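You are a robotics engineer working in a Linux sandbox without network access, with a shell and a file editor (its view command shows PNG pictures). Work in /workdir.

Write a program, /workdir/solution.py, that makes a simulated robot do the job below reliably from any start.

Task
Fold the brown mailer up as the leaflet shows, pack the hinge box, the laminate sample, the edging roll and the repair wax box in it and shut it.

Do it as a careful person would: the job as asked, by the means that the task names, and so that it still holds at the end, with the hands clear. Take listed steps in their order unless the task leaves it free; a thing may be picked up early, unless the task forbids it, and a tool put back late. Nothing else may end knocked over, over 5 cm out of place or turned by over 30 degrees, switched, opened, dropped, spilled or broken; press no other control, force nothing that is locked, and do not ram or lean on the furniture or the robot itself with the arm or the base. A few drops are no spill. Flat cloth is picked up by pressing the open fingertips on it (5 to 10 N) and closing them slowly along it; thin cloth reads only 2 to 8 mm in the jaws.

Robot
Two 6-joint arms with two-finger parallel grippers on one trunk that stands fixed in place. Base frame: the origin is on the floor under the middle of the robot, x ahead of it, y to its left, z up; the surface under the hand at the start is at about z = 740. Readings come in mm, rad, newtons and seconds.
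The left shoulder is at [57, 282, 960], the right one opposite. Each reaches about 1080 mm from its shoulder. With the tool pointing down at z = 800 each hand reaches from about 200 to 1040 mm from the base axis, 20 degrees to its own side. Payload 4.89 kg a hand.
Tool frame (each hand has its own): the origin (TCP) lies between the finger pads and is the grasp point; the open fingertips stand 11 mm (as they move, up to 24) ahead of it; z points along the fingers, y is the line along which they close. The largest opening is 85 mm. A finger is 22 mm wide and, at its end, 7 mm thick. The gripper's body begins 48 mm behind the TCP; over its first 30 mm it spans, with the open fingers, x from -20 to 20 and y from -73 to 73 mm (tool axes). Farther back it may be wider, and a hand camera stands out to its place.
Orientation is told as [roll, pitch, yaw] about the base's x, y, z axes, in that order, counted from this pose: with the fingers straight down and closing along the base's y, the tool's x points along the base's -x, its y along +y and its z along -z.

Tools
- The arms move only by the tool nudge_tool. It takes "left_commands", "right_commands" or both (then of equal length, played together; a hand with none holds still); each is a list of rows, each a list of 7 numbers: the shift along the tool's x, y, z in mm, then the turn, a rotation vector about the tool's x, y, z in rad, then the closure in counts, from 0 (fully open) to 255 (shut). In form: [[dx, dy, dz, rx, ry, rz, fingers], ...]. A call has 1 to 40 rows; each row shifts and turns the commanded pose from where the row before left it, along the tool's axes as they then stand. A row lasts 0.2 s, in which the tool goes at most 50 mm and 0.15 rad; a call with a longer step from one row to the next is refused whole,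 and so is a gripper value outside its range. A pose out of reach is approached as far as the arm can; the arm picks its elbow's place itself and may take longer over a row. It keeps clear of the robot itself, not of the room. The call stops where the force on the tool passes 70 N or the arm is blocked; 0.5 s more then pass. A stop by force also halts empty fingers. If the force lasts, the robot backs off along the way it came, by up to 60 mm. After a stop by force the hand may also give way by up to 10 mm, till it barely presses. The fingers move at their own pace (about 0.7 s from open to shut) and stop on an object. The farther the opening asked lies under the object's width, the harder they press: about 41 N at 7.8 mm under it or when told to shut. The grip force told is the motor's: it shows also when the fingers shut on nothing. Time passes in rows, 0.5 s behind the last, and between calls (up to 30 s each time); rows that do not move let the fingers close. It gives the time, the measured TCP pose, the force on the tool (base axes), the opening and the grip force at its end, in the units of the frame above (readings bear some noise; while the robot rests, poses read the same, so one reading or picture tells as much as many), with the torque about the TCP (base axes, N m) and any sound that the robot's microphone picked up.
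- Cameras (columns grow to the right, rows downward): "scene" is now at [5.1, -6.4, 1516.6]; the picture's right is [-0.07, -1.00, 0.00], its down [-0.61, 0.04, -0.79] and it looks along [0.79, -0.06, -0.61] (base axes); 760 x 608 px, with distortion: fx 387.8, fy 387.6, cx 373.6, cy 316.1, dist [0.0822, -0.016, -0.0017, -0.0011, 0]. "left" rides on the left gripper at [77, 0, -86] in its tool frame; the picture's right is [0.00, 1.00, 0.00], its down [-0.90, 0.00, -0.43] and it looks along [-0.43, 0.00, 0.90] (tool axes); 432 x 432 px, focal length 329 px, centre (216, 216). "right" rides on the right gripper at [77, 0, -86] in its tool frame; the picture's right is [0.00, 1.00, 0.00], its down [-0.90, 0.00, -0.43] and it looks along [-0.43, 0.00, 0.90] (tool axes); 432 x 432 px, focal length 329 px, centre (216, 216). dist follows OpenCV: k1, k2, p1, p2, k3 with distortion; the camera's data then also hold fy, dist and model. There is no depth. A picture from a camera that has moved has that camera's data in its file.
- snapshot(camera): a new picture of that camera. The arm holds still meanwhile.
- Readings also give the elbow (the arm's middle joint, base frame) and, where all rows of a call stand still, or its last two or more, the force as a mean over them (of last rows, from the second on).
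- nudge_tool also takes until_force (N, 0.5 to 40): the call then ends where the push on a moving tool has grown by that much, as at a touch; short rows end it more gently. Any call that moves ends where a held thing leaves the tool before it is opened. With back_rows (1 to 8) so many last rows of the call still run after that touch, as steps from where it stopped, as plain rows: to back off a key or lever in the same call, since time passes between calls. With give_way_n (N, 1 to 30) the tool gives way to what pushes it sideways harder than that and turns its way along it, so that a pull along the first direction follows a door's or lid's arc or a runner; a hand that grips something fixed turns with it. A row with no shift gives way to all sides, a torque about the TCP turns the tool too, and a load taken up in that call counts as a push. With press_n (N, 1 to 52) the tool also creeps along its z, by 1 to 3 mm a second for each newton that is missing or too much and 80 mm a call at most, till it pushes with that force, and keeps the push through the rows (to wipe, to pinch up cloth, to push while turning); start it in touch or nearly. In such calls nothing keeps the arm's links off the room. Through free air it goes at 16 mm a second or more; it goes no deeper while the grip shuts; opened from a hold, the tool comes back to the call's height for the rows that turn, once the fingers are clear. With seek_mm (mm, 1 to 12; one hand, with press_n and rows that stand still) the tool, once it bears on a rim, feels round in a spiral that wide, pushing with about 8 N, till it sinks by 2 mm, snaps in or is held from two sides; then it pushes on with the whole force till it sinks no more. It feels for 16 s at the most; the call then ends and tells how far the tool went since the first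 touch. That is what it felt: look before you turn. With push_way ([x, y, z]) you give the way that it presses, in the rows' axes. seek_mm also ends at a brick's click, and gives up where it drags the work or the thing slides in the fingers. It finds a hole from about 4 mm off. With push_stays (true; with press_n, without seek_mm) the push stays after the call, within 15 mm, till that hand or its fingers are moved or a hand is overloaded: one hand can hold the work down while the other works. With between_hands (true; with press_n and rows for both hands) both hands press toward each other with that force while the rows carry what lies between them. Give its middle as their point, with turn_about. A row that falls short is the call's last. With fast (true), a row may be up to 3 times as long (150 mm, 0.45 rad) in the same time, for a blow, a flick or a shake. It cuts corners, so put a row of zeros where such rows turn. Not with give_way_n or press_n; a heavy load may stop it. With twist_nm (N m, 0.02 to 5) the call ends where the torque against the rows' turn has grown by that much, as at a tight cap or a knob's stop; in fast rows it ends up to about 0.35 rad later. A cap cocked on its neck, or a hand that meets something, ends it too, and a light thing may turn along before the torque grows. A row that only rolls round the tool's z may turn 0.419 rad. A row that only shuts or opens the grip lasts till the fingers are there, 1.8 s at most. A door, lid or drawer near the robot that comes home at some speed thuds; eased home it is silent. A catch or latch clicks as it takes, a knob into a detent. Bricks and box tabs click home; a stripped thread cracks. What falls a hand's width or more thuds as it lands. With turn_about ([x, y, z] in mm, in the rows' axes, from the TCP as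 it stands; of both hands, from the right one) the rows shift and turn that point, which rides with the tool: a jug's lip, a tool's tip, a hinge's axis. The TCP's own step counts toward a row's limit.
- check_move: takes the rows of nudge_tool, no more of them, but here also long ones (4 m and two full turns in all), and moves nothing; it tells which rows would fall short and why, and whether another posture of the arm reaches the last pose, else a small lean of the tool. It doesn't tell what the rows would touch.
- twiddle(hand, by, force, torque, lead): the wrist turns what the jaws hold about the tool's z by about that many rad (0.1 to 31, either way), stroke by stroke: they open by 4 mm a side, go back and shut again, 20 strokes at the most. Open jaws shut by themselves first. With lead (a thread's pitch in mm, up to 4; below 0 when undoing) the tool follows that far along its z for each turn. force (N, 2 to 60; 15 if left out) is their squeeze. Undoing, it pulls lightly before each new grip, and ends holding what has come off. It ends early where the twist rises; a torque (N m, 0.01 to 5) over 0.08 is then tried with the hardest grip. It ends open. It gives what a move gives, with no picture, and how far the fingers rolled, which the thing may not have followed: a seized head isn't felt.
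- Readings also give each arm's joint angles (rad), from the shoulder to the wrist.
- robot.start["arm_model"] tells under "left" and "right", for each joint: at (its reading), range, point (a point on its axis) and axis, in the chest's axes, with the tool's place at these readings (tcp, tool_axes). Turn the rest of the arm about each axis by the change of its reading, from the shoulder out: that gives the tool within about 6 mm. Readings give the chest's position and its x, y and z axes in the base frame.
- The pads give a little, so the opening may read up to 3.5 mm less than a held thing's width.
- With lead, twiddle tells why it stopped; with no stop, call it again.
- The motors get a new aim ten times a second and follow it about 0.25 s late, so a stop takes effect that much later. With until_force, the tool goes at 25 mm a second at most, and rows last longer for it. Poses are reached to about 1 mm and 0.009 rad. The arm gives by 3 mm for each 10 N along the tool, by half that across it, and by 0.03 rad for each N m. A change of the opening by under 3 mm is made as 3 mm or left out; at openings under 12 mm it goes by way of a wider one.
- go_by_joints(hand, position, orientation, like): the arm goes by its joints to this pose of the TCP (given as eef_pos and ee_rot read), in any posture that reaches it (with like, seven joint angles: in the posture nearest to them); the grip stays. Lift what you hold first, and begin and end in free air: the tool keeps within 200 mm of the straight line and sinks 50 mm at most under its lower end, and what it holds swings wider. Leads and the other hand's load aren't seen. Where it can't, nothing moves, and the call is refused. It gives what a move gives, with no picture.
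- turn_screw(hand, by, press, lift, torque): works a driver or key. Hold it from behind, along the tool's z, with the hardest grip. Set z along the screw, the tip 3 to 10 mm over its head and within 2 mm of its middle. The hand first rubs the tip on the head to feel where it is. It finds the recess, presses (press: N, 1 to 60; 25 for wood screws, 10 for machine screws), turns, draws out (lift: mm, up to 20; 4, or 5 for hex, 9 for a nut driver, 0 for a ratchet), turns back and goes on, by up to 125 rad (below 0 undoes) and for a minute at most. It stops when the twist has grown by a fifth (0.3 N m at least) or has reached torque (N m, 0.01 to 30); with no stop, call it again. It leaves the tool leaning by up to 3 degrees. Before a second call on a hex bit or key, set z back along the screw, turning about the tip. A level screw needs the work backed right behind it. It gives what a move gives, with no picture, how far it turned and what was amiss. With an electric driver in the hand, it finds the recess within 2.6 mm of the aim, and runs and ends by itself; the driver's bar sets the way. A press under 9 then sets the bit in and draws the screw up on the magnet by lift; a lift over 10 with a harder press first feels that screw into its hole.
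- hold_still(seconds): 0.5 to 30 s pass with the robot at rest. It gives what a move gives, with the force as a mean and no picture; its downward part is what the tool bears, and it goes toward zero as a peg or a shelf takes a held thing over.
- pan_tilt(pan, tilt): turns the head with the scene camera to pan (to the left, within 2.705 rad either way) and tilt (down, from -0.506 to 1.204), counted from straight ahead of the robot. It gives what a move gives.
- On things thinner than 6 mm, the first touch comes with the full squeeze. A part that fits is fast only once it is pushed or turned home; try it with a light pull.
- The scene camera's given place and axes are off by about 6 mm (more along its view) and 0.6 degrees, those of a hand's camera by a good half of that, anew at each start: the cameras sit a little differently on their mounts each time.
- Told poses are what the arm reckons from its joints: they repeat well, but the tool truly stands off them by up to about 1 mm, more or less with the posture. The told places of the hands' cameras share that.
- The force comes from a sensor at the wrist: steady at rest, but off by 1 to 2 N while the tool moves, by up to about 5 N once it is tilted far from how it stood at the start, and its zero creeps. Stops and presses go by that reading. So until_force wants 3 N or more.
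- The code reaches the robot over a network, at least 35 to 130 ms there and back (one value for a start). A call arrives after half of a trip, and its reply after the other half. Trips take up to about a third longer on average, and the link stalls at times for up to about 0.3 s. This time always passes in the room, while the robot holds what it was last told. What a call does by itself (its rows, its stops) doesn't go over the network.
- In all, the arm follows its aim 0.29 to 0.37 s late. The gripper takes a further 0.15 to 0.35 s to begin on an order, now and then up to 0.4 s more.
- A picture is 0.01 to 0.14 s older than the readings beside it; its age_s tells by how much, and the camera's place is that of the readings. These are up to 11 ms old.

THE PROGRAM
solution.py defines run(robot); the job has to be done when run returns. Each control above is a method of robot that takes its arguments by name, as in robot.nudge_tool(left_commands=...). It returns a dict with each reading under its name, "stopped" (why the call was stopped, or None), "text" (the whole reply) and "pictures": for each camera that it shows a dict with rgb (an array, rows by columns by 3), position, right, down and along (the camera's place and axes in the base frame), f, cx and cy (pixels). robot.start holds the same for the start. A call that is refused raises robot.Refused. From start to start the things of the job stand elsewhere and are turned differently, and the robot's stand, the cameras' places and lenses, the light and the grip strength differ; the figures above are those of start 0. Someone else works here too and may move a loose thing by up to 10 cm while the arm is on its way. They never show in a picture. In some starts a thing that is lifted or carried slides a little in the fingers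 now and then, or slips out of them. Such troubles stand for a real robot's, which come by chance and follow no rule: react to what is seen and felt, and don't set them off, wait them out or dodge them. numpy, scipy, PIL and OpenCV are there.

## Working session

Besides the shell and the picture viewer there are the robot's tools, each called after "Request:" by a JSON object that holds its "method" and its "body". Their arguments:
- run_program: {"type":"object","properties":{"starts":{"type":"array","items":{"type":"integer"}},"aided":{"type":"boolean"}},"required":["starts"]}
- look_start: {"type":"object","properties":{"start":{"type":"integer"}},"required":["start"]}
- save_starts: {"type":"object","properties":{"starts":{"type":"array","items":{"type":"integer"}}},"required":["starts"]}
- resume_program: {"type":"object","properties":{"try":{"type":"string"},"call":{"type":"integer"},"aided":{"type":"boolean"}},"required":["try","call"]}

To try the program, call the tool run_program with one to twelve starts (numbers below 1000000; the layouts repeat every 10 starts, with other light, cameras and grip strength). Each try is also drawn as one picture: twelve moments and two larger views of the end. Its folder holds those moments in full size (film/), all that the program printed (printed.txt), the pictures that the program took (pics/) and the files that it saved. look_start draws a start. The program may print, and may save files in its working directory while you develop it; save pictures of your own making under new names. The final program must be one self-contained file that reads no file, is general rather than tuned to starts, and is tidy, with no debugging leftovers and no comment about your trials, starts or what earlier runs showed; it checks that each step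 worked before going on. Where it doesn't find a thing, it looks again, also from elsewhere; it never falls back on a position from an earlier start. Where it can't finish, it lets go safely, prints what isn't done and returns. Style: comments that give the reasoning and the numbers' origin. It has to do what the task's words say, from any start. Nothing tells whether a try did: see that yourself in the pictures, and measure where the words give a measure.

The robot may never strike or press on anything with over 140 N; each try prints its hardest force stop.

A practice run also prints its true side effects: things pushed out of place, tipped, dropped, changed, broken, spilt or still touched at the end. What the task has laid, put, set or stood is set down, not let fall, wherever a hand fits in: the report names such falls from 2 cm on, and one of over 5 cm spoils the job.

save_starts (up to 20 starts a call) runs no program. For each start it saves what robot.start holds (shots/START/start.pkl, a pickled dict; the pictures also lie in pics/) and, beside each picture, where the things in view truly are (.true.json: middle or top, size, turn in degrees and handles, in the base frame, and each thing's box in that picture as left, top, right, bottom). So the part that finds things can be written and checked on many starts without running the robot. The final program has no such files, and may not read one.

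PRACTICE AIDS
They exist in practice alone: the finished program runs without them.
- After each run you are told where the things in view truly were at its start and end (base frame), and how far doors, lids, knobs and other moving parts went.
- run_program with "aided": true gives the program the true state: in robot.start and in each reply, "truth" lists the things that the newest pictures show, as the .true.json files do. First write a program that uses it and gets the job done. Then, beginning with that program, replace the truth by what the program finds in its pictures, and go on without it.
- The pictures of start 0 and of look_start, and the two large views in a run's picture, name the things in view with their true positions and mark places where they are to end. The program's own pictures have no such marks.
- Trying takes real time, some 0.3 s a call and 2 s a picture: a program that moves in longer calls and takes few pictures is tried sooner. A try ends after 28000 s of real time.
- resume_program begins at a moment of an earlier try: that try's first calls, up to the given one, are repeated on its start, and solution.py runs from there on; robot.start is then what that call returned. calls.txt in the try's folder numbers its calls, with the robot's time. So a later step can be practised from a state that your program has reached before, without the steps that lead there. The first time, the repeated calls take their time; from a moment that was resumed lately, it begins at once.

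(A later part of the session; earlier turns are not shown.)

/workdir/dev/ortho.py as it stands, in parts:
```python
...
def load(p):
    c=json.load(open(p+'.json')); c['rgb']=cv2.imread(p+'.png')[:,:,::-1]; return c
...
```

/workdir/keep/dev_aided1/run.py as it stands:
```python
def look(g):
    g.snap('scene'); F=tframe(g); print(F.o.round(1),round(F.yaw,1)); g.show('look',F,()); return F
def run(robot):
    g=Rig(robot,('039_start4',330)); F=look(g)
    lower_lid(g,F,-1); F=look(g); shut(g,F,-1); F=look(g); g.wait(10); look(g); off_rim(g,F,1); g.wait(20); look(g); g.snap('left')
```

```bash
cd /workdir && ls dev runs | head -80 && cat dev/lib1.py dev/run.py
```

```text
dev:
col.py
crop.py
geo.py
kin.py
lib0.py
lib1.py
ortho.py
p
run.py
st1.py
st2.py
st3.py
st4.py

runs:
002_start5
003_start5
004_start5
005_start5
006_start5
007_start5
008_start5
009_start5
010_start5
011_start5
012_start4
013_start4
014_start4
015_start4
016_start4
017_start4
018_start4
019_start4
020_start4
021_start4
022_start4
023_start4
024_start4
025_start4
026_start4
027_start4
028_start4
029_start4
030_start4
031_start4
032_start4
033_start4
034_start4
035_start4
036_start4
037_start4
038_start4
039_start4
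040_start4
041_start10
041_start11
041_start12
041_start13
041_start14
041_start15
041_start16
041_start17
041_start18
041_start19
import numpy as np, cv2, json, pickle, math, re
from scipy.spatial.transform import Rotation as Rot
R0 = np.diag([-1.0, 1.0, -1.0])
TIP=24.1
def rpy2R(rpy): return Rot.from_euler('xyz', rpy).as_matrix() @ R0
def R2rpy(R): return Rot.from_matrix(R @ R0.T).as_euler('xyz')
def counts(gap): return int(round(np.clip(255*(1-gap/85.2),0,255)))
def unit(v): v=np.array(v,float); return v/np.linalg.norm(v)
def sind(a): return math.sin(math.radians(a))
def cosd(a): return math.cos(math.radians(a))
def rot(axis,deg): return Rot.from_rotvec(unit(axis)*math.radians(deg)).as_matrix()
U,V,W=np.eye(3)
def ori(cam=-90, lean=0, toward=0):
    """cam: azimuth (deg, from +u to +v) of the camera side; the wrist leans by lean toward azimuth toward"""
    x=np.array([cosd(cam),sind(cam),0]); z=-W
    R=np.stack([x,np.cross(z,x),z],1)
    return rot([-sind(toward),cosd(toward),0],lean)@R
class Frame:
    def __init__(s,x,y,yaw,z=740.0):
        s.o=np.array([x,y,z],float); s.yaw=yaw; s.R=rot(W,yaw)
    def pose(s,p,R,off=(0,0,TIP)):
        Rw=s.R@R
        return s.o+s.R@np.array(p,float)-Rw@np.array(off,float), Rw
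    def local(s,p): return s.R.T@(np.array(p)-s.o)
def split(R):
    up=-R[:,2]; ax=np.cross(W,up); n=np.linalg.norm(ax); sw=ax/max(n,1e-9)*math.atan2(n,up[2])
    T=Rot.from_rotvec(-sw).as_matrix()@R@R0.T
    return np.array([sw[0],sw[1],math.atan2(T[1,0],T[0,0])])
def join(a): return Rot.from_rotvec([a[0],a[1],0]).as_matrix()@Rot.from_rotvec([0,0,a[2]]).as_matrix()@R0
class Slip(Exception): pass
class Rig:
    def __init__(s, robot, resume=None):
        s.r = robot; s.last = robot.start; s.log={}; s.heard=[]; s.load={}
        if resume:
            s.log={k:v for k,v in pickle.load(open(f'/workdir/runs/{resume[0]}/cmd.pkl','rb')).items() if k<=resume[1]}
            s.cmd,s.grip=map(dict,s.log[max(s.log)]); s.n=resume[1]
            if 'left_eef_pos' not in s.last: s.last=robot.hold_still(seconds=0.5); s.n+=1
            assert all(np.linalg.norm(s.pose(h)[0]-s.cmd[h][0])<28 for h in s.cmd),'replay diverged'
            return
        if 'left_eef_pos' not in s.last: s.last=robot.hold_still(seconds=0.5)
        s.grip = {h:int(round(np.clip(255*(1-s.last[h+'_finger_gap']/85.2),0,255))) for h in ('left','right')}
        s.cmd = {h:s.pose(h) for h in ('left','right')}
        s.n=0
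    def pose(s,h): return np.array(s.last[h+'_eef_pos'],float), rpy2R(s.last[h+'_ee_rot'])
    def force(s,h): return np.array(s.last[h+'_wrist_force'])
    def tip(s,h,off=(0,0,TIP)):
        p,R=s.pose(h); return p+R@np.array(off,float)
    def move(s,left=None,right=None,step=45,turn=0.14,gl=None,gr=None,rest=0,**kw):
        ways={h:(w if isinstance(w,list) else [w]) for h,w in (('left',left),('right',right)) if w is not None}
        for h,g in (('left',gl),('right',gr)):
            if g is not None: s.grip[h]=g; ways.setdefault(h,[s.cmd[h]])
        n=max(len(w) for w in ways.values())
        cur={h:(*s.cmd[h],s.grip[h]) for h in ways}; dense={h:[] for h in ways}
        for i in range(n):
            tg={h:w[min(i,len(w)-1)] for h,w in ways.items()}
            tg={h:(t[0],t[1],counts(t[2]) if len(t)>2 else cur[h][2]) for h,t in tg.items()}
            rv={h:split(tg[h][1])-split(cur[h][1]) for h in ways}
            k=max(1,*[int(np.ceil(max(np.linalg.norm(tg[h][0]-cur[h][0])/step,np.linalg.norm(rv[h])*1.15/turn)-1e-6)) for h in ways])
            for h in ways:
                for j in range(1,k+1):
                    dense[h].append((cur[h][0]+(tg[h][0]-cur[h][0])*j/k, join(split(cur[h][1])+rv[h]*j/k), round(cur[h][2]+(tg[h][2]-cur[h][2])*j/k)))
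                cur[h]=tg[h]
        for h in ways: dense[h]+=[dense[h][-1]]*rest
        N=len(next(iter(dense.values()))); a=0
        while a<N:
            want=dict(s.cmd); st=s.play({h:dense[h][a:a+40] for h in ways},**kw)
            if not st: a+=40; continue
            k=a+int(re.search(r'row (\d+)',st).group(1))-1
            for h in ways: s.grip[h]=dense[h][k][2]
            back={h:want[h] for h in want if h not in ways and np.linalg.norm(want[h][0]-s.cmd[h][0])>2}
            if back: s.play({h:[(s.cmd[h][0]+(p-s.cmd[h][0])*j/3,R,s.grip[h]) for j in (1,2,3)] for h,(p,R) in back.items()})
            if 'left the tool' not in st: s.last['stopped']=st; break
            for h in ways:
                (p,R),(q,Q,c)=s.cmd[h],dense[h][k]; m=int(max(np.linalg.norm(q-p)/step,np.linalg.norm(split(Q)-split(R))*1.15/turn))
                dense[h][k:k]=[(p+(q-p)*j/(m+1),join(split(R)+(split(Q)-split(R))*j/(m+1)),c) for j in range(1,m+1)]
            N=max(len(d) for d in dense.values())
            for d in dense.values(): d+=[d[-1]]*(N-len(d))
            a=k
        return s.last
    def play(s,dense,**kw):
        args={}
        for h,way in dense.items():
            rows=[]; p,R=s.cmd[h]
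            for q,Q,c in way:
                rows.append([float(x) for x in (*(R.T@(q-p)),*Rot.from_matrix(R.T@Q).as_rotvec())]+[int(c)]); p,R=q,Q
            args[h+'_commands']=rows; s.cmd[h]=(p,R); s.grip[h]=c
        s.last=s.r.nudge_tool(**args,**kw); s.n+=1; st=s.last['stopped']
        extra=[l[:130] for l in s.last['text'].split('\n') if not l.startswith(('t:','left_','right_','chest','head','left joints allow','right joints allow','stops so far'))]
        if extra and 'as was asked' not in (st or ''): print('TEXT',s.n,extra)
        s.heard+=re.findall('click',s.last['text'])
        if st: s.cmd={h:s.pose(h) for h in s.cmd}
        s.keep()
        for h in list(s.load):
            if s.last[h+'_grip_force']<5: print('SLIP',h,s.last[h+'_finger_gap'],s.last[h+'_grip_force'],s.pose(h)[0]); del s.load[h]; raise Slip()
        if 'out of reach' in s.last['text'] or 'short' in s.last['text']: raise RuntimeError('short')
        return st
    def wait(s,t): s.last=s.r.hold_still(seconds=t); s.n+=1
    def keep(s):
        s.log[s.n]=(dict(s.cmd),dict(s.grip)); pickle.dump(s.log,open('cmd.pkl','wb'))
    def one(s,h,way,g=None,**kw): return s.move(**{h:way,'g'+h[0]:g},**kw)
    def shifted(s,h,d): return s.cmd[h][0]+np.array(d,float), s.cmd[h][1]
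    def snap(s,c):
        r=s.r.snapshot(camera=c); s.n+=1
        if 'truth' in r: s.last=dict(s.last,truth=r['truth'])
        return r['pictures'][c]
    def truth(s): return {t['name'].replace('brown mailer ',''):t for t in s.last['truth']}
    def ang(s,*names):
        T=s.truth(); return [T[n]['now'] if n in T else None for n in names]
    def frame(s):
        T=s.truth(); m=T['brown mailer']; return Frame(m['centre'][0],m['centre'][1],m['yaw'])
    def show(s,tag,F,hands=('left','right')):
        T=s.truth() if 'truth' in s.last else {}
        ang=' '.join(f"{''.join(w[0] for w in n.split())}={t['now']:.0f}" for n,t in sorted(T.items()) if 'now' in t and abs(t['now'])>1.6)
        m=T.get('brown mailer')
        ms=f"{np.round(F.local(m['centre'])).astype(int).tolist()} y{m['yaw']-F.yaw:.0f} t{m['tilt']}" if m else ''
        hs=' '.join(f"{h[0].upper()}{np.round(F.local(s.tip(h))).astype(int).tolist()} F{np.round(F.R.T@s.force(h),1).tolist()}" for h in hands)
        print(f"{s.n} {tag} {hs} | {ms} | {ang}".replace(', ',','))
PIV={'back wall':(0,64),'front wall':(0,-64),'left outer wall':(-103.4,0),'right outer wall':(103.4,0)}
FLAT={'left back ear':(-100,96.5),'right back ear':(100,96.5),'left front ear':(-100,-96.3),'right front ear':(100,-96.3),'left inner wall':(-173.1,0),'right inner wall':(173.1,0),'left wall top':(-166.3,0),'right wall top':(166.3,0),'lid':(0,127),'tuck flap':(0,251.7),'left lid wing':(-92.2,188),'right lid wing':(92.2,188)}
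def tframe(g):
    T=g.truth(); A=[(0,0)];B=[T['brown mailer']['centre'][:2]]
    for n,t in T.items():
        if n in PIV: A.append(PIV[n]);B.append(t['pivot'][:2])
        elif n in FLAT and t['pivot'][2]<743 and t['centre'][2]<743: A.append(FLAT[n]);B.append(t['pivot'][:2])
    A=np.array(A,float);B=np.array(B,float)
    if len(A)<3: return g.frame()
    a=A-A.mean(0);b=B-B.mean(0); y=math.atan2((a[:,0]*b[:,1]-a[:,1]*b[:,0]).sum(),(a*b).sum())
    o=B.mean(0)-rot(W,math.degrees(y))[:2,:2]@A.mean(0)
    return Frame(o[0],o[1],math.degrees(y))
def wrap(a): return (a+180)%360-180
WORLD=Frame(0,0,-90)
def drag(g,goal):
    RL=WORLD.R@ori(-90,20,180); RR=WORLD.R@ori(-90,20,0)
    def at(p,R,w): return np.array([p[0],p[1],740+w])-R@[0,0,TIP],R
    for it in range(8):
        F=tframe(g); dy=wrap(goal.yaw-F.yaw)
        print('drag',F.o,F.yaw)
        if abs(dy)<1 and np.linalg.norm(F.o-goal.o)<3: return F
        c0=F.o+F.R@[0,40,0]; c1=goal.o+goal.R@[0,40,0]
        d=np.clip(dy,-50,50)
        def pts(t):
            c=c0+(c1-c0)*t; e=rot(W,d*(t-.5))@[0,105,0]; return c+e,c-e
        l,r=pts(0)
        g.move(left=[at(l,RL,40),at(l,RL,12)],right=[at(r,RR,40),at(r,RR,12)],gl=255,gr=255)
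        ts=np.linspace(0,1,8)
        g.move(left=at(l,RL,0),right=at(r,RR,0),step=4); g.show('press',F)
        g.move(left=[at(pts(t)[0],RL,0) for t in ts],right=[at(pts(t)[1],RR,0) for t in ts],step=8); g.show('dragged',F)
        l,r=pts(1)
        g.move(left=at(l,RL,40),right=at(r,RR,40),step=10)
    return tframe(g)
def sync(g,*hs):
    for h in hs: g.cmd[h]=g.pose(h)
def run(robot):
    g=Rig(robot); out=[]
    def P(s,x,y,z,lean,tw,cam=180): return np.array([x,s*y,z]),ori(cam,lean,tw)
    for a in ((600,290,1150,10,180),(620,150,1150,10,180),(640,300,1100,20,None)):
        L=P(1,*a[:4],a[4] or -120); R=P(-1,*a[:4],a[4] or 120)
        g.move(left=L,right=R,rest=1)
        for c in ('left','right'):
            p=g.snap(c); out.append((c,{k:v for k,v in p.items()},g.last['truth'],g.pose(c)))
    p=g.snap('scene'); out.append(('scene',p,g.last['truth'],None))
    pickle.dump(out,open('views.pkl','wb'))
```

```bash
cd /workdir && cat dev/st1.py dev/st2.py
```

```text
HAND={1:'right',-1:'left'}
def az(s,a): return a if s>0 else 180-a
def ext(gap): return math.sqrt(56.8**2-(gap/2-5.4)**2)-43+10.6
def counts(gap): return int(round(np.clip(255*(1-gap/85.2),0,255)))
def panel(F,hinge,out,th,r,R,along=(0,0,0),gap=0):
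    """tip against the outer face of a panel that hinges at `hinge`, lies along `out` when flat and is raised by th"""
    out=np.array(out,float); d=out*cosd(th)+W*sind(th); n=out*sind(th)-W*cosd(th)
    p=np.array(hinge,float)+along+d*r+n*(1.5+gap+11*abs(n@R[:,0])+7*abs(n@R[:,1]))
    return F.pose(p,R)
def lin(x,xs,ys): return float(np.interp(x,xs,ys))
def hold(g,F,h,u,v,R,depth=20,gap=0):
    low=3+11*abs(R[2,0])+(7+gap/2)*abs(R[2,1]); o=(0,0,ext(gap))
    g.one(h,[F.pose([u,v,low+8],R,o)],step=30)
    g.one(h,[F.pose([u,v,low],R,o),F.pose([u,v-0.2*depth,low-depth],R,o)],step=5)
def release(g,h,dz=90):
    p,R=g.cmd[h]; m=g.pose(h)[0]
    for way,step in (([(m+[0,0,5],R)],8),([(m+[0,0,dz],R)],40)):
        while g.one(h,way,step=step)['stopped']: pass
RLOW=ori(-90,40,-90); RSCOOP=ori(180,50,0); OPEN=(0,0,10.6)
def bw_way(F,th):
    R=ori(180,lin(th,[95,135],[50,42]),lin(th,[90,115],[0,55]))
    return panel(F,(0,64,1.5),V,th,lin(th,[105,122],[135,50]),R,U*lin(th,[95,130],[72,40]),gap=lin(th,[0,60,90,100,120],[0,0,5,5,0]))
def fw_way(F,th):
    R=ori(-90,lin(th,[20,90],[45,25]),lin(th,[20,90],[-90,-40]))
    return panel(F,(0,-64,1.5),-V,th,47,R,U*32)
def back_wall(g,F):
    P=F.pose; RS=RSCOOP; RL=ori(-90,25,-90)
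    g.move(left=[P([0,-112,80],RL,OPEN),P([0,-112,14],RL,OPEN)],right=[P([175,199,130],RS)],gl=0,gr=255)
    g.move(left=[P([0,-112,7],RL,OPEN),P([0,-111,-6],RL,OPEN),P([0,-107,-20],RL,OPEN)],step=5); g.show('seesaw',F)
    g.move(right=[P([175,199,55],RS),P([130,199,13],RS),P([105,199,13],RS)],step=15); g.show('under',F)
    g.move(left=[P([0,-111,-6],RL,OPEN),P([0,-112,15],RL,OPEN)],step=5); g.show('let go',F)
    g.move(left=[P([0,-100,50],RL,OPEN),P([0,-10,45],RLOW,OPEN)]); g.move(left=P([0,-10,22],RLOW,OPEN),step=6)
    hold(g,F,'left',0,-10,RLOW,gap=85); g.show('hold',F)
    g.move(right=P([72,199,13],RS),step=10); g.show('in',F)
    F=tframe(g)
    for ths in ([10,20,30,40,50,60,70,80,90],[100,105,110,115,120,125,130,135],[145,155,165,175,180]):
        g.move(right=[bw_way(F,t) for t in ths],step=12); g.show(f'bw{ths[-1]}',F)
    crush(g,F,'right')
    g.move(right=[bw_way(F,t) for t in (170,155,140,130,120,110,100,90,80)],step=14); g.show('back',F)
    g.move(right=g.shifted('right',F.R@[110,10,20]),step=25); g.show('out',F)
    release(g,'left')
def crush(g,F,h):
    for k in range(5):
        if g.tip(h)[2]<740+24 or g.force(h)[2]>50: break
        g.one(h,g.shifted(h,[0,0,-5]),step=5); g.show('down',F)
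    g.wait(4)
def rhold(s): return ori(-90,30,az(s,-8))
def base_hold(g,F,s):
    h=HAND[s]; g.one(h,F.pose([s*70,0,110],rhold(s)),g=255); hold(g,F,h,s*25,18,rhold(s))
def mid_hold(g,F,s,v=12):
    h=HAND[s]; R=ori(az(-s,-60),15,az(-s,185)); g.one(h,F.pose([s*45,v,120],R),g=255); hold(g,F,h,s*20,v,R,depth=18)
def park(g,F,s):
    h=HAND[s]; release(g,h,110); g.one(h,F.pose([s*220,-10,160],ori(-90,20,az(s,0))))
def front_wall(g,F):
    P=F.pose; R=ori(-90,45,-90)
    g.move(right=[P([220,20,200],RSCOOP),(P([32,-160,100],R)),P([32,-150,-25],R)])
    for ths in ([-22,-10,0,15,30,45,60,75,90],[105,120,135,145,155,168,180]):
        g.move(right=[fw_way(F,t) for t in ths],step=10); g.show(f'fw{ths[-1]}',F)
    crush(g,F,'right')
    g.move(right=[fw_way(F,t) for t in (170,155,140,120,100,80)],step=10); g.show('back',F)
    g.move(right=g.shifted('right',F.R@[0,-10,70]),step=25); g.show('out',F)
def ear_way(F,s,f,ph):
    if f>0: R=ori(az(s,lin(ph,[30,100],[0,-70])),lin(ph,[60,130],[35,25]),az(s,lin(ph,[-50,0,90,130],[20,0,-50,-80])))
    else: R=ori(az(s,lin(ph,[0,120],[-90,-20])),15,az(s,lin(ph,[60,140],[-20,50])))
    d=np.array([s*cosd(ph),-f*sind(ph),0]); n=np.array([s*sind(ph),f*cosd(ph),0])
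    p=np.array([100*s,f*64,26])+lin(ph,[-55,-20],[66,44])*d+n*(1.5+11*abs(n@R[:,0])+7*abs(n@R[:,1]))
    return F.pose(p,R)
def ear(g,F,s,f,start=-55):
    h=HAND[s]; p,R=ear_way(F,s,f,start)
    g.one(h,[F.pose([s*220,0,130],F.R.T@R)]*(f>0)+[(p+F.R@[s*75,0,70],R)],g=255); g.one(h,[(p+F.R@[s*50,f*8,0],R),(p+F.R@[0,f*8,0],R),(p,R)],step=25)
    g.one(h,[ear_way(F,s,f,a) for a in (-40,-20,0,15,30,45,60,75,90)],step=15); g.show('ear90',F)
    g.one(h,[ear_way(F,s,f,a) for a in (105,120,135,150,162)],step=15,rest=10); g.show('ear162',F)
    g.one(h,[ear_way(F,s,f,a) for a in (140,120,100,80)],step=25)
    g.one(h,g.shifted(h,F.R@[s*40,-15*(f>0),80])); g.show('earout',F)
RV=ori(-90,0,0); RF=ori(-90,45,-90)
def raise_way(F,s,a):
    k=1.5+15.5*cosd(a)+9*sind(a)
    p=np.array([s*(103.4+52*cosd(a)+k*sind(a)),-65.5,1.5+52*sind(a)-k*cosd(a)])
    return F.pose(p,ori(-90,45,az(s,lin(a,[30,90],[-90,-55]))),(0,0,TIP-8))
def raise_side(g,F,s,a0=-8):
    h=HAND[s]; p,R=raise_way(F,s,a0)
    g.one(h,[(p+F.R@[0,-50,110],R),(p+F.R@[0,-40,0],R)],g=255); g.one(h,(p,R),step=12); g.show('under',F)
    g.one(h,[raise_way(F,s,a) for a in np.linspace(a0,50,6)],step=8); g.show('raise50',F)
    g.one(h,[raise_way(F,s,a) for a in (60,70,80,87)],step=8); g.show('raise90',F)
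def leave_side(g,F,s):
    h=HAND[s]; g.one(h,[raise_way(F,s,a) for a in (75,60,45,30)],step=15); g.show('left',F)
def chain_way(F,s,c,G):
    off=(0,s*(G/2+7),ext(G)); c1=min(90,c); r=lin(c,[0,90],[46,44])
    p=np.array([103.4-6.8*sind(c1)-r*sind(c)+1.5*cosd(c),64.4+6.8*cosd(c1)+r*cosd(c)+1.5*sind(c)])
    return F.pose([s*p[0],-22,p[1]],RV,off)
def pinch(F,s,G,w,uo,v=0): return (*F.pose([s*(uo-max(G,10)/2),v,w],RV,(0,0,ext(G))),G)
def roll(g,F,s,G=55):
    h=HAND[s]
    g.one(h,[F.pose([s*120,-55,105],ori(-90,30,az(s,-55))),F.pose([s*142,-22,112],RV)],step=15)
    g.one(h,g.cmd[h],g=counts(G)); g.show('opened',F)
    g.one(h,[chain_way(F,s,a,G) for a in (0,10,20,30,45,60,75,90)],step=8); g.show('ch90',F)
    g.one(h,[pinch(F,s,*a) for a in ((G,56,111,-22),(G,42,108,-22),(45,32,106,-18),(36,22,106,-12),(28,17,106,-8),(20,17,105.5,-8),(13,17,105.5,-8))],step=5,rest=1); g.show('roll13',F)
    g.heard=[]
    for top in (17,26):
        g.one(h,pinch(F,s,6,top,105.5,-8),step=5,rest=2); g.show(f'pinch {g.last[h+"_finger_gap"]} {g.last[h+"_grip_force"]}',F)
        for w in range(top-14,top-40,-5):
            g.one(h,pinch(F,s,6,w,105.5,-8),step=4); g.show(f'down{w}',F)
            if g.heard.count('click')>=2 or g.force(h)[2]>48 or g.tip(h)[2]<740+7: break
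        g.one(h,(g.pose(h)[0]+[0,0,1],g.cmd[h][1]),step=8)
        if g.heard.count('click')>=2: return True
        g.one(h,g.cmd[h],g=counts(14)); g.one(h,pinch(F,s,14,26,105.5,-8),step=5)
    return False
def let_go(g,F,s):
    h=HAND[s]; g.one(h,g.cmd[h],g=counts(24)); release(g,h,100)
def square_walls(g,F,s):
    h=HAND[s]; R=ori(-90,25,az(s,-60))
    g.one(h,[F.pose([s*70,-100,100],R),F.pose([s*60,-95,48],R)]); g.one(h,[F.pose([s*60,-73,48],R)],step=6,rest=2); g.show('front',F)
    R2=ori(-90,40,az(s,0))
    g.one(h,[F.pose([s*60,-95,48],R),F.pose([s*100,-95,110],R),F.pose([s*215,20,150],R2),F.pose([s*200,140,145],R2),F.pose([s*125,140,140],R2)])
    g.one(h,F.pose([s*125,78,148],R2),step=10); g.show('back',F)
    g.one(h,[F.pose([s*125,135,140],R2),F.pose([s*200,135,145],R2)],step=15); g.one(h,F.pose([s*200,-40,140],R2)); g.show('squared',F)
def wing_back(g,F,s):
    h=HAND[s]; R=ori(-90,15,az(s,-60))
    g.one(h,[F.pose([s*135,0,150],R),F.pose([s*128,25,112],R)],g=255)
    g.one(h,F.pose([s*128,100,104],R),step=12,rest=5); g.show('wing',F)
    g.one(h,[F.pose([s*128,25,112],R)],step=20); g.show('wingback',F)
```

```bash
cd /workdir && cat dev/st3.py dev/st4.py
```

```text
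HINGE=np.array([0,64,64.5]); LID=124.7
def lid_axes(b): return np.array([0,-cosd(b),sind(b)]),np.array([0,-sind(b),-cosd(b)])
def wing_way(F,s,ph,b,gap=0):
    e,m=lid_axes(b); n=s*sind(ph)*U-cosd(ph)*m
    R=ori(az(s,lin(ph,[30,130],[-90,-60])),lin(ph,[30,130],[50,35]),az(s,lin(ph,[0,60,140],[18,0,-55])))
    r=lin(ph,[0,90],[41,44])
    p=HINGE+lin(ph,[0,90],[52,62])*e+s*(92.2+r*cosd(ph))*U+r*sind(ph)*m+n*(gap+1.5+11*abs(n@R[:,0])+7*abs(n@R[:,1]))
    return F.pose(p,R)
def wing_lid(ph): return lin(ph,[0,40,100,150],[112,100,104,112])
def wing(g,F,s,top=178):
    h=HAND[s]; p,R=wing_way(F,s,0,128,8)
    g.one(h,[F.pose([s*220,20,160],F.R.T@R),(p+F.R@[s*60,0,30],R)],g=255); g.one(h,(p,R),step=20); g.show('behind',F)
    for phs in ((0,15,30),(45,60,75,90),(105,120,135),(150,165,top)):
        g.one(h,[wing_way(F,s,a,wing_lid(a)) for a in phs],step=10); g.show(f'wing{phs[-1]}',F)
    g.wait(4); g.show('dwelt',F)
    g.one(h,[wing_way(F,s,a,wing_lid(a)) for a in (160,140,120,100,80,60)],step=20); g.one(h,g.shifted(h,F.R@[s*70,-20,40])); g.show('wingout',F)
def rim_R(s): return ori(az(s,0),32,az(s,-66))
def rim_hold(g,F,s,depth=22):
    h=HAND[s]; R=rim_R(s); P=lambda du,dv,w:F.pose([s*(107+du),-14+dv,w],R)
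    g.one(h,[F.pose([s*190,-10,150],R),P(8,0,100)],g=255); g.one(h,P(0,0,80),step=15)
    g.one(h,[P(0,0,71),P(-0.05*depth,-0.1*depth,71-depth)],step=5); g.show('rim',F)
def off_rim(g,F,s):
    h=HAND[s]; release(g,h,20); g.one(h,[g.shifted(h,F.R@[s*60,-10,30]),F.pose([s*220,-10,160],ori(-90,20,az(s,0)))])
def flap_way(F,s,b,ps,G,r=22,lean=None,u=40):
    e=lid_axes(b)[0]; f=lid_axes(b-ps)[0]
    lean=90-b+ps+(8 if ps>0 else 0) if lean is None else lean
    return (*F.pose(HINGE+LID*e+r*f+s*u*U,ori(az(s,0),lean,-90),(0,0,ext(G))),G)
def flap_lid(ps): return lin(ps,[20,100],[90,115])
def flap(g,F,s,b0=112,top=100):
    h=HAND[s]; p,R,G=flap_way(F,s,b0,0,80,lean=5)
    g.one(h,[F.pose([s*200,0,250],ori(az(s,-45),10,-90)),(p+[0,0,60],R,G)]); g.one(h,(p,R,G),step=15); g.show('over',F)
    g.one(h,[flap_way(F,s,b,0,G,lean=0) for b,G in ((105,60),(98,40),(92,20),(90,8))],step=10,rest=3); g.show(f'fork {g.last[h+"_finger_gap"]}',F)
    for pss in ((10,20,30,40),(55,70),(85,top)):
        g.one(h,[flap_way(F,s,flap_lid(a),a,8) for a in pss],step=12); g.show(f'flap{pss[-1]}',F)
    g.wait(3)
    g.one(h,[flap_way(F,s,112,a,G,lean=a-22) for a,G in ((85,8),(70,10),(58,30))],step=15); g.show('relax',F)
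    g.one(h,flap_way(F,s,112,58,30,r=85,lean=36),step=20); g.show('flapout',F)
def push_way(F,s,b,gap=0):
    e,m=lid_axes(b); R=ori(-90,lin(b,[50,110],[0,12]),az(s,0))
    return F.pose(HINGE+108*e-m*(gap+1.5+11*abs(m@R[:,0])+7*abs(m@R[:,1]))+s*10*U,R)
def lower_lid(g,F,s,b0=122):
    h=HAND[s]; p,R=push_way(F,s,b0,8)
    g.one(h,[F.pose([s*170,60,200],F.R.T@R),(p+F.R@[s*130,0,0],R),(p,R)],g=255); g.show('behind',F)
    for bs in ((110,100,90,80),(70,),(60,),(50,),(40,),(30,)):
        g.one(h,[push_way(F,s,b) for b in bs],step=10); g.show(f'lid{bs[-1]}',F)
        assert np.linalg.norm(g.force(h))<8
    g.wait(3)
    g.one(h,[push_way(F,s,b) for b in (40,50,60,70,80)],step=20); g.one(h,g.shifted(h,[0,0,70])); g.show('lidout',F)
def vee_way(F,s,b,ps,r=36,back=0,u=25):
    """tips on the lid and on the flap, r from the crease"""
    e,m=lid_axes(b); f,k=lid_axes(b-ps); c=HINGE+LID*e
    A=c-r*e-1.5*m; B=c+r*f-1.5*k; G=np.linalg.norm(A-B); R=ori(az(s,0),ps/2-b,-90)
    return (*F.pose((A+B)/2+s*u*U-back*R[:,2],R,(0,0,ext(G))),G)
def back_tip(F,s,b,G,lean,d=89,u=25):
    e,m=lid_axes(b); return (*F.pose(HINGE+d*e-1.5*m+s*u*U,ori(az(s,0),lean,-90),(0,-s*G/2,ext(G))),G)
def shut(g,F,s):
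    h=HAND[s]; p,R,G=back_tip(F,s,72,80,-12,d=95)
    g.one(h,[(p+[0,0,50],R,G)]); g.one(h,[(p,R,G),back_tip(F,s,62,75,-14,d=92),back_tip(F,s,52,70,-16)],step=12); g.show('onlid',F)
    for way in (((46,68),(42,78)),((38,92),(34,106),(31,114)),((26,116),),((20,113),)):
        g.one(h,[vee_way(F,s,*a) for a in way],step=6); g.show(f'vee{way[-1]}',F)
    g.one(h,[back_tip(F,s,19,60,25),back_tip(F,s,18,84,10)],step=10); g.show('opened',F)
    for bs in ((12,6),(0,-3)):
        g.one(h,[back_tip(F,s,b,84,5) for b in bs],step=5); g.show(f'down{bs[-1]}',F)
    g.wait(4); g.show('dwelt',F)
    g.one(h,g.shifted(h,[0,0,60]),step=10); g.show('up',F)
def wfork_way(F,s,b,ph,G,r=24,turn=None):
    e,m=lid_axes(b); a=ph+(8 if ph>0 else 0) if turn is None else turn
    o=s*cosd(a)*U+sind(a)*m; z=-(sind(55)*o+cosd(55)*e); x=cosd(55)*o-sind(55)*e
    return (*F.pose(HINGE+62*e+s*92.2*U+r*(s*cosd(ph)*U+sind(ph)*m),np.stack([x,np.cross(z,x),z],1),(0,0,ext(G))),G)
def wing_fork(g,F,s,b0=112):
    h=HAND[s]; p,R,G=wfork_way(F,s,b0,0,70)
    g.one(h,[(F.pose([s*230,20,170],ori())[0],R,G),(p-60*R[:,2],R,G)]); g.one(h,(p,R,G),step=15); g.show('astride',F)
    g.one(h,[wfork_way(F,s,b,0,G) for b,G in ((b0,40),(110,20),(108,8))],step=10,rest=3); g.show(f'fork {g.last[h+"_finger_gap"]}',F)
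    g.one(h,[wfork_way(F,s,108,a,8) for a in (10,20,35,50,65,80)],step=12); g.show('wfork',F)
    g.one(h,[wfork_way(F,s,110,a,G,turn=a) for a,G in ((65,10),(50,20),(40,36))],step=15)
    p,R=g.cmd[h]; g.one(h,(p-60*R[:,2],R),step=20); g.show('wforkout',F)
def wing_push(g,F,s,top=178):
    h=HAND[s]; p,R=wing_way(F,s,20,118,10)
    g.one(h,[(p+F.R@[s*60,0,30],R,0)]); g.one(h,(p,R),step=20); g.show('behind',F)
    for phs in ((30,45,60,75,90),(105,120,135),(150,165,top)):
        g.one(h,[wing_way(F,s,a,lin(a,[30,80,150],[114,106,112])) for a in phs],step=10); g.show(f'wing{phs[-1]}',F)
    g.wait(4); g.show('dwelt',F)
    g.one(h,[wing_way(F,s,a,112) for a in (160,140,120,100,80,60)],step=20); g.one(h,g.shifted(h,F.R@[s*70,-20,40])); g.show('wingout',F)
SIZE={'hinge box':(80,45,18),'laminate sample':(70,45,18),'repair wax box':(70,35,17),'edging roll':(54,54,19)}
def true_item(g,name):
    g.snap('scene'); T=g.truth()
    if name in g.seen and name not in T: return g.seen[name]
    if name not in T: g.snap('left'); T=g.truth()
    if name not in T: g.snap('right'); T=g.truth()
    t=T[name]; return np.array(t['centre'][:2]),t['yaw']
def side(g,F,s,R=None):
    h=HAND[s]; g.one(h,(F.pose([s*270,-20,125],ori())[0],g.cmd[h][1] if R is None else R),step=30)
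def pick(g,F,s,name,across,lean=0):
    h=HAND[s]; c,yaw=true_item(g,name); wd=SIZE[name][across]
    cam=180 if name=='edging roll' else yaw+(90 if across==0 else 0); cam=180+(cam-180+90)%180-90
    I=Frame(c[0],c[1],cam); R=ori(0,lean,0); P=lambda w:I.pose([0,0,w+11*sind(lean)],R,(0,0,ext(wd)))
    side(g,F,s); g.one(h,[(*P(150),min(85,wd+30))]); g.snap(h); g.one(h,[P(40)],step=30); g.one(h,P(5),step=10)
    g.one(h,g.cmd[h],g=counts(wd-6),rest=2); print('grip',name,g.last[h+'_finger_gap'],g.last[h+'_grip_force'],g.force(h))
    g.load[h]=wd; g.one(h,P(20),step=8); g.one(h,P(125),step=30,rest=3); print('lifted',g.last[h+'_finger_gap'],g.last[h+'_grip_force'],g.force(h)); g.snap(h); side(g,F,s)
    return wd
def put(g,F,s,wd,u,v,R,lean=0):
    h=HAND[s]; P=lambda w:F.pose([u,v,w+11*sind(lean)],R,(0,0,ext(wd)))
    g.one(h,P(120),step=30); g.snap(h); g.one(h,P(30),step=15); g.show('in',F); g.one(h,P(7),step=5,rest=1); g.show('down',F)
    g.load={}; g.one(h,g.cmd[h],g=counts(wd+5),rest=2); g.show('open',F); g.one(h,P(30),step=8); g.one(h,P(90),step=25)
def shove(g,F,s,a,b,R,G):
    h=HAND[s]; P=lambda p,w:(*F.pose([*p,w],R,(0,0,ext(G))),G)
    g.one(h,[P(a,90),P(a,35)]); g.one(h,P(a,11),step=8); g.show('by',F); g.one(h,P(b,11),step=6,rest=1); g.show('shoved',F)
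    g.one(h,[P(np.array(b)+3*unit(np.subtract(a,b)),14),P(b,120)])
def items_say(g,F):
    g.snap('scene'); T=g.truth()
    print({n:(F.local(T[n]['centre']).round(0).tolist(),round(wrap(T[n]['yaw']-F.yaw)),T[n]['tilt']) for n in SIZE if n in T})
def pack_back(g,F,s,name,k):
    wd=pick(g,F,s,name,1); u=k*(84-SIZE[name][0]/2-2)
    put(g,F,s,wd,u,0,ori(az(s,0))); shove(g,F,s,(u,-38),(u,0.5),ori(-90,6,90),15); g.snap(HAND[s]); items_say(g,F)
def pack_wax(g,F,s):
    wd=pick(g,F,s,'repair wax box',0,lean=0); put(g,F,s,wd,s*20,-20,ori(-90)); shove(g,F,s,(-s*34,-20),(s*1,-20),ori(-90,12,az(s,0)),0); g.snap(HAND[s]); items_say(g,F)
def pack_roll(g,F,s,k):
    wd=pick(g,F,s,'edging roll',0); put(g,F,s,wd,k*30,-21,ori(-90)); g.one(HAND[s],g.shifted(HAND[s],[0,0,40])); g.snap(HAND[s]); items_say(g,F)
def retry(f,*a):
    for k in range(3):
        try: return f(*a)
        except Slip: h=HAND[a[2]]; a[0].one(h,a[0].shifted(h,[0,0,60]))
```

```bash
cd /workdir && cat > /tmp/sheet.py <<'E'
import pickle,sys,numpy as np,cv2
n=sys.argv[1]
V=pickle.load(open(f'runs/041_start{n}/views.pkl','rb'))
ims=[v[1]['rgb'] for v in V]
top=np.hstack([ims[0],ims[2],ims[4]]); bot=np.hstack([ims[1],ims[3],ims[5]])
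sc=cv2.resize(ims[6],(540,432)); 
im=np.vstack([np.hstack([top,sc]),np.hstack([bot,np.zeros_like(sc)])])
cv2.imwrite('/tmp/s.png',im[...,::-1])
print({k:v for k,v in V[0][1].items() if k!='rgb'}); print({k:v for k,v in V[6][1].items() if k!='rgb'})
E
python3 /tmp/sheet.py 10; cat dev/ortho.py; cat dev/col.py | head -60
```

```text
{'position': array([ 510.3,  290.8, 1222.8]), 'right': array([ 1.9e-03,  1.0e+00, -9.0e-04]), 'down': array([ 0.8157, -0.001 ,  0.5784]), 'along': array([ 0.5784, -0.0019, -0.8157]), 'f': 328.8, 'cx': 216.0, 'cy': 216.0, 'age_s': 0.038}
{'position': array([   5.7,  -10.4, 1519.2]), 'right': array([-0.1126, -0.9936,  0.    ]), 'down': array([-0.5812,  0.0658, -0.8111]), 'along': array([ 0.8059, -0.0913, -0.5849]), 'f': 362.6, 'cx': 373.6, 'cy': 316.1, 'fy': 362.5, 'dist': array([ 0.0822, -0.016 , -0.0017, -0.0011,  0.    ]), 'model': 'radial', 'age_s': 0.05}
import json,numpy as np,cv2
def load(p):
    c=json.load(open(p+'.json')); c['rgb']=cv2.imread(p+'.png')[:,:,::-1]; return c
def project(c,P):
    d=P-np.array(c['position']); z=d@np.array(c['along']); x=d@np.array(c['right'])/z; y=d@np.array(c['down'])/z
    if 'dist' in c:
        k1,k2,p1,p2,k3=c['dist']; r=x*x+y*y; s=1+k1*r+k2*r*r+k3*r**3
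        x,y=x*s+2*p1*x*y+p2*(r+2*x*x),y*s+p1*(r+2*y*y)+2*p2*x*y
    return np.stack([c['f']*x+c['cx'],c.get('fy',c['f'])*y+c['cy']],-1)
def ortho(c,o,a,ur,vr,z,res):
    u,v=np.meshgrid(np.arange(*ur,res),np.arange(vr[1],vr[0],-res))
    P=np.stack([o[0]+u*np.cos(a)-v*np.sin(a),o[1]+u*np.sin(a)+v*np.cos(a),0*u+z],-1)
    q=project(c,P).astype(np.float32)-0.5
    return cv2.remap(np.ascontiguousarray(c['rgb'][:,:,::-1]),q[...,0],q[...,1],cv2.INTER_CUBIC)
"""offline clearance model: gripper surface points against card panels"""
import numpy as np, cv2, math
from lib1 import *
from kin import ARMS
def boxpts(c,h,R=np.eye(3),s=3.5):
    ax=[np.linspace(-a,a,max(2,int(2*a/s)+1)) for a in h]; P=[]
    for k in range(3):
        g=np.meshgrid(*[ax[i] if i!=k else np.array([-h[k],h[k]]) for i in range(3)]); P.append(np.stack([x.ravel() for x in g],1))
    return np.vstack(P)@R.T+c
def link(a,b,hx,t):
    a=np.array([0,*a]);b=np.array([0,*b]); d=b-a; L=np.linalg.norm(d); z=d/L; R=np.stack([U,np.cross(z,U),z],1)
    return boxpts((a+b)/2,(hx,t,L/2+t*0.7),R)
def cyl(c,axis,r,h,s=6):
    axis=unit(axis); x=unit(np.cross(axis,[.3,.5,.81])); y=np.cross(axis,x)
    a,t=np.meshgrid(np.arange(0,6.28,s/r),np.linspace(-h,h,int(2*h/s)+2)); a=a.ravel();t=t.ravel()
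    return c+np.outer(np.cos(a)*r,x)+np.outer(np.sin(a)*r,y)+np.outer(t,axis)
def ext(gap): return math.sqrt(56.8**2-(gap/2-5.4)**2)-43+10.6
_c={}
def hand(gap):
    if gap in _c: return _c[gap]
    Z=-138.4; a=math.radians(40.8)-math.asin((gap/2-5.4)/56.8)
    def r(y,z): return y*math.cos(a)-z*math.sin(a), y*math.sin(a)+z*math.cos(a)
    e=ext(gap); parts={}
    pad=boxpts([0,gap/2+3.5,e-19],(11,3.5,19),s=2)
    k0=np.array([30.6,54.9+Z]); k1=k0+r(31.5,-3.8); k2=k0+r(37.6,43.3); i0=np.array([12.7,61.4+Z]); i1=np.array([gap/2+7.3,e-45])
    fin=np.vstack([boxpts([0,gap/2+9,e-24],(7.5,3,18),s=2),link(i1,k2,7.5,6),link((gap/2+10,e-25),k2,7.5,4)])
    lk=np.vstack([link(k0,k1,13,6),link(k1,k2,13.5,6),link(i0,i1,19.5,5)])
    m=np.array([1,-1,1])
    parts['pad']=np.vstack([pad,pad*m]); parts['fin']=np.vstack([fin,fin*m]); parts['link']=np.vstack([lk,lk*m])
    parts['body']=np.vstack([boxpts([0,0,-66],(20,25,18)),boxpts([0,0,-95],(30,38,12)),cyl(np.array([0,0,-200.]),W,42,95),boxpts([-45,0,-104],(10,18,18))])
    Rc=rot(V,-25.5); parts['cam']=np.vstack([boxpts(np.array([77,0,-86])-Rc@[0,0,12],(22,22,13),Rc),boxpts([55,0,-118],(25,15,5))])
    _c[gap]=parts; return parts
def mirror(p): return [(-u,v) for u,v in p]
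EARF=[(100,-67.5),(159.5,-67.5),(159.5,-109.5),(135,-123),(100,-125.5)]
PAN={ # name: (parent, hinge point, axis, outline in flat coordinates)
 'base':(None,None,None,[(-103.4,-64),(103.4,-64),(103.4,64),(-103.4,64)]),
 'fw':('base',(0,-64),-U,[(-100,-64),(100,-64),(100,-127.3),(-100,-127.3)]),
 'bw':('base',(0,64),U,[(-100,64),(100,64),(100,127),(-100,127)]),
 'l':('bw',(0,127),U,[(-92.2,127),(92.2,127),(92.2,251.7),(-92.2,251.7)]),
 'tf':('l',(0,251.7),U,[(-87.5,251.7),(87.5,251.7),(87.5,288),(82,302),(68,308),(-68,308),(-82,302),(-87.5,288)])}
for s,n in ((1,'r'),(-1,'l')):
    f=(lambda p:p) if s>0 else mirror
    PAN[n+'fe']=('fw',(100*s,0),-V*s,f(EARF)); PAN[n+'be']=('bw',(100*s,0),-V*s,f([(u,-v) for u,v in EARF]))
    PAN[n+'ow']=('base',(103.4*s,0),-V*s,f([(103.4,-65.5),(166.3,-65.5),(166.3,65.5),(103.4,65.5)]))
    PAN[n+'wt']=(n+'ow',(166.3*s,0),-V*s,f([(166.3,-61.5),(173.1,-61.5),(173.1,61.5),(166.3,61.5)]))
    PAN[n+'iw']=(n+'wt',(173.1*s,0),-V*s,f([(173.1,-61.5),(233.7,-58.5),(233.7,58.5),(173.1,61.5)]))
    PAN[n+'lw']=('l',(92.2*s,0),-V*s,f([(92.2,128),(110,136),(132,155),(146.5,181),(146.5,225),(92.2,244)]))
def place(ang,R0_=np.eye(3),t0=np.zeros(3)):
    T={}
    for n,(par,h,ax,_) in PAN.items():
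        if par is None: T[n]=(R0_,t0); continue
        Q=rot(ax,ang.get(n,0)); h=np.array([*h,1.5]); R,t=T[par]; T[n]=(R@Q,R@(h-Q@h)+t)
    return T
def polyd(q,poly):
    poly=np.array(poly,float); d=np.full(len(q),1e9); sg=[]
    for a,b in zip(poly,np.roll(poly,-1,0)):
        e=b-a; t=np.clip((q-a)@e/(e@e),0,1); d=np.minimum(d,np.linalg.norm(q-a-np.outer(t,e),axis=1)); sg.append(e[0]*(q-a)[:,1]-e[1]*(q-a)[:,0])
    sg=np.array(sg); return np.where((sg>=0).all(0)|(sg<=0).all(0),0,d)
def pts(F,pose,gap=0):
    p,R=pose; return {k:(P@R.T+p-F.o)@F.R for k,P in hand(gap).items()}
```

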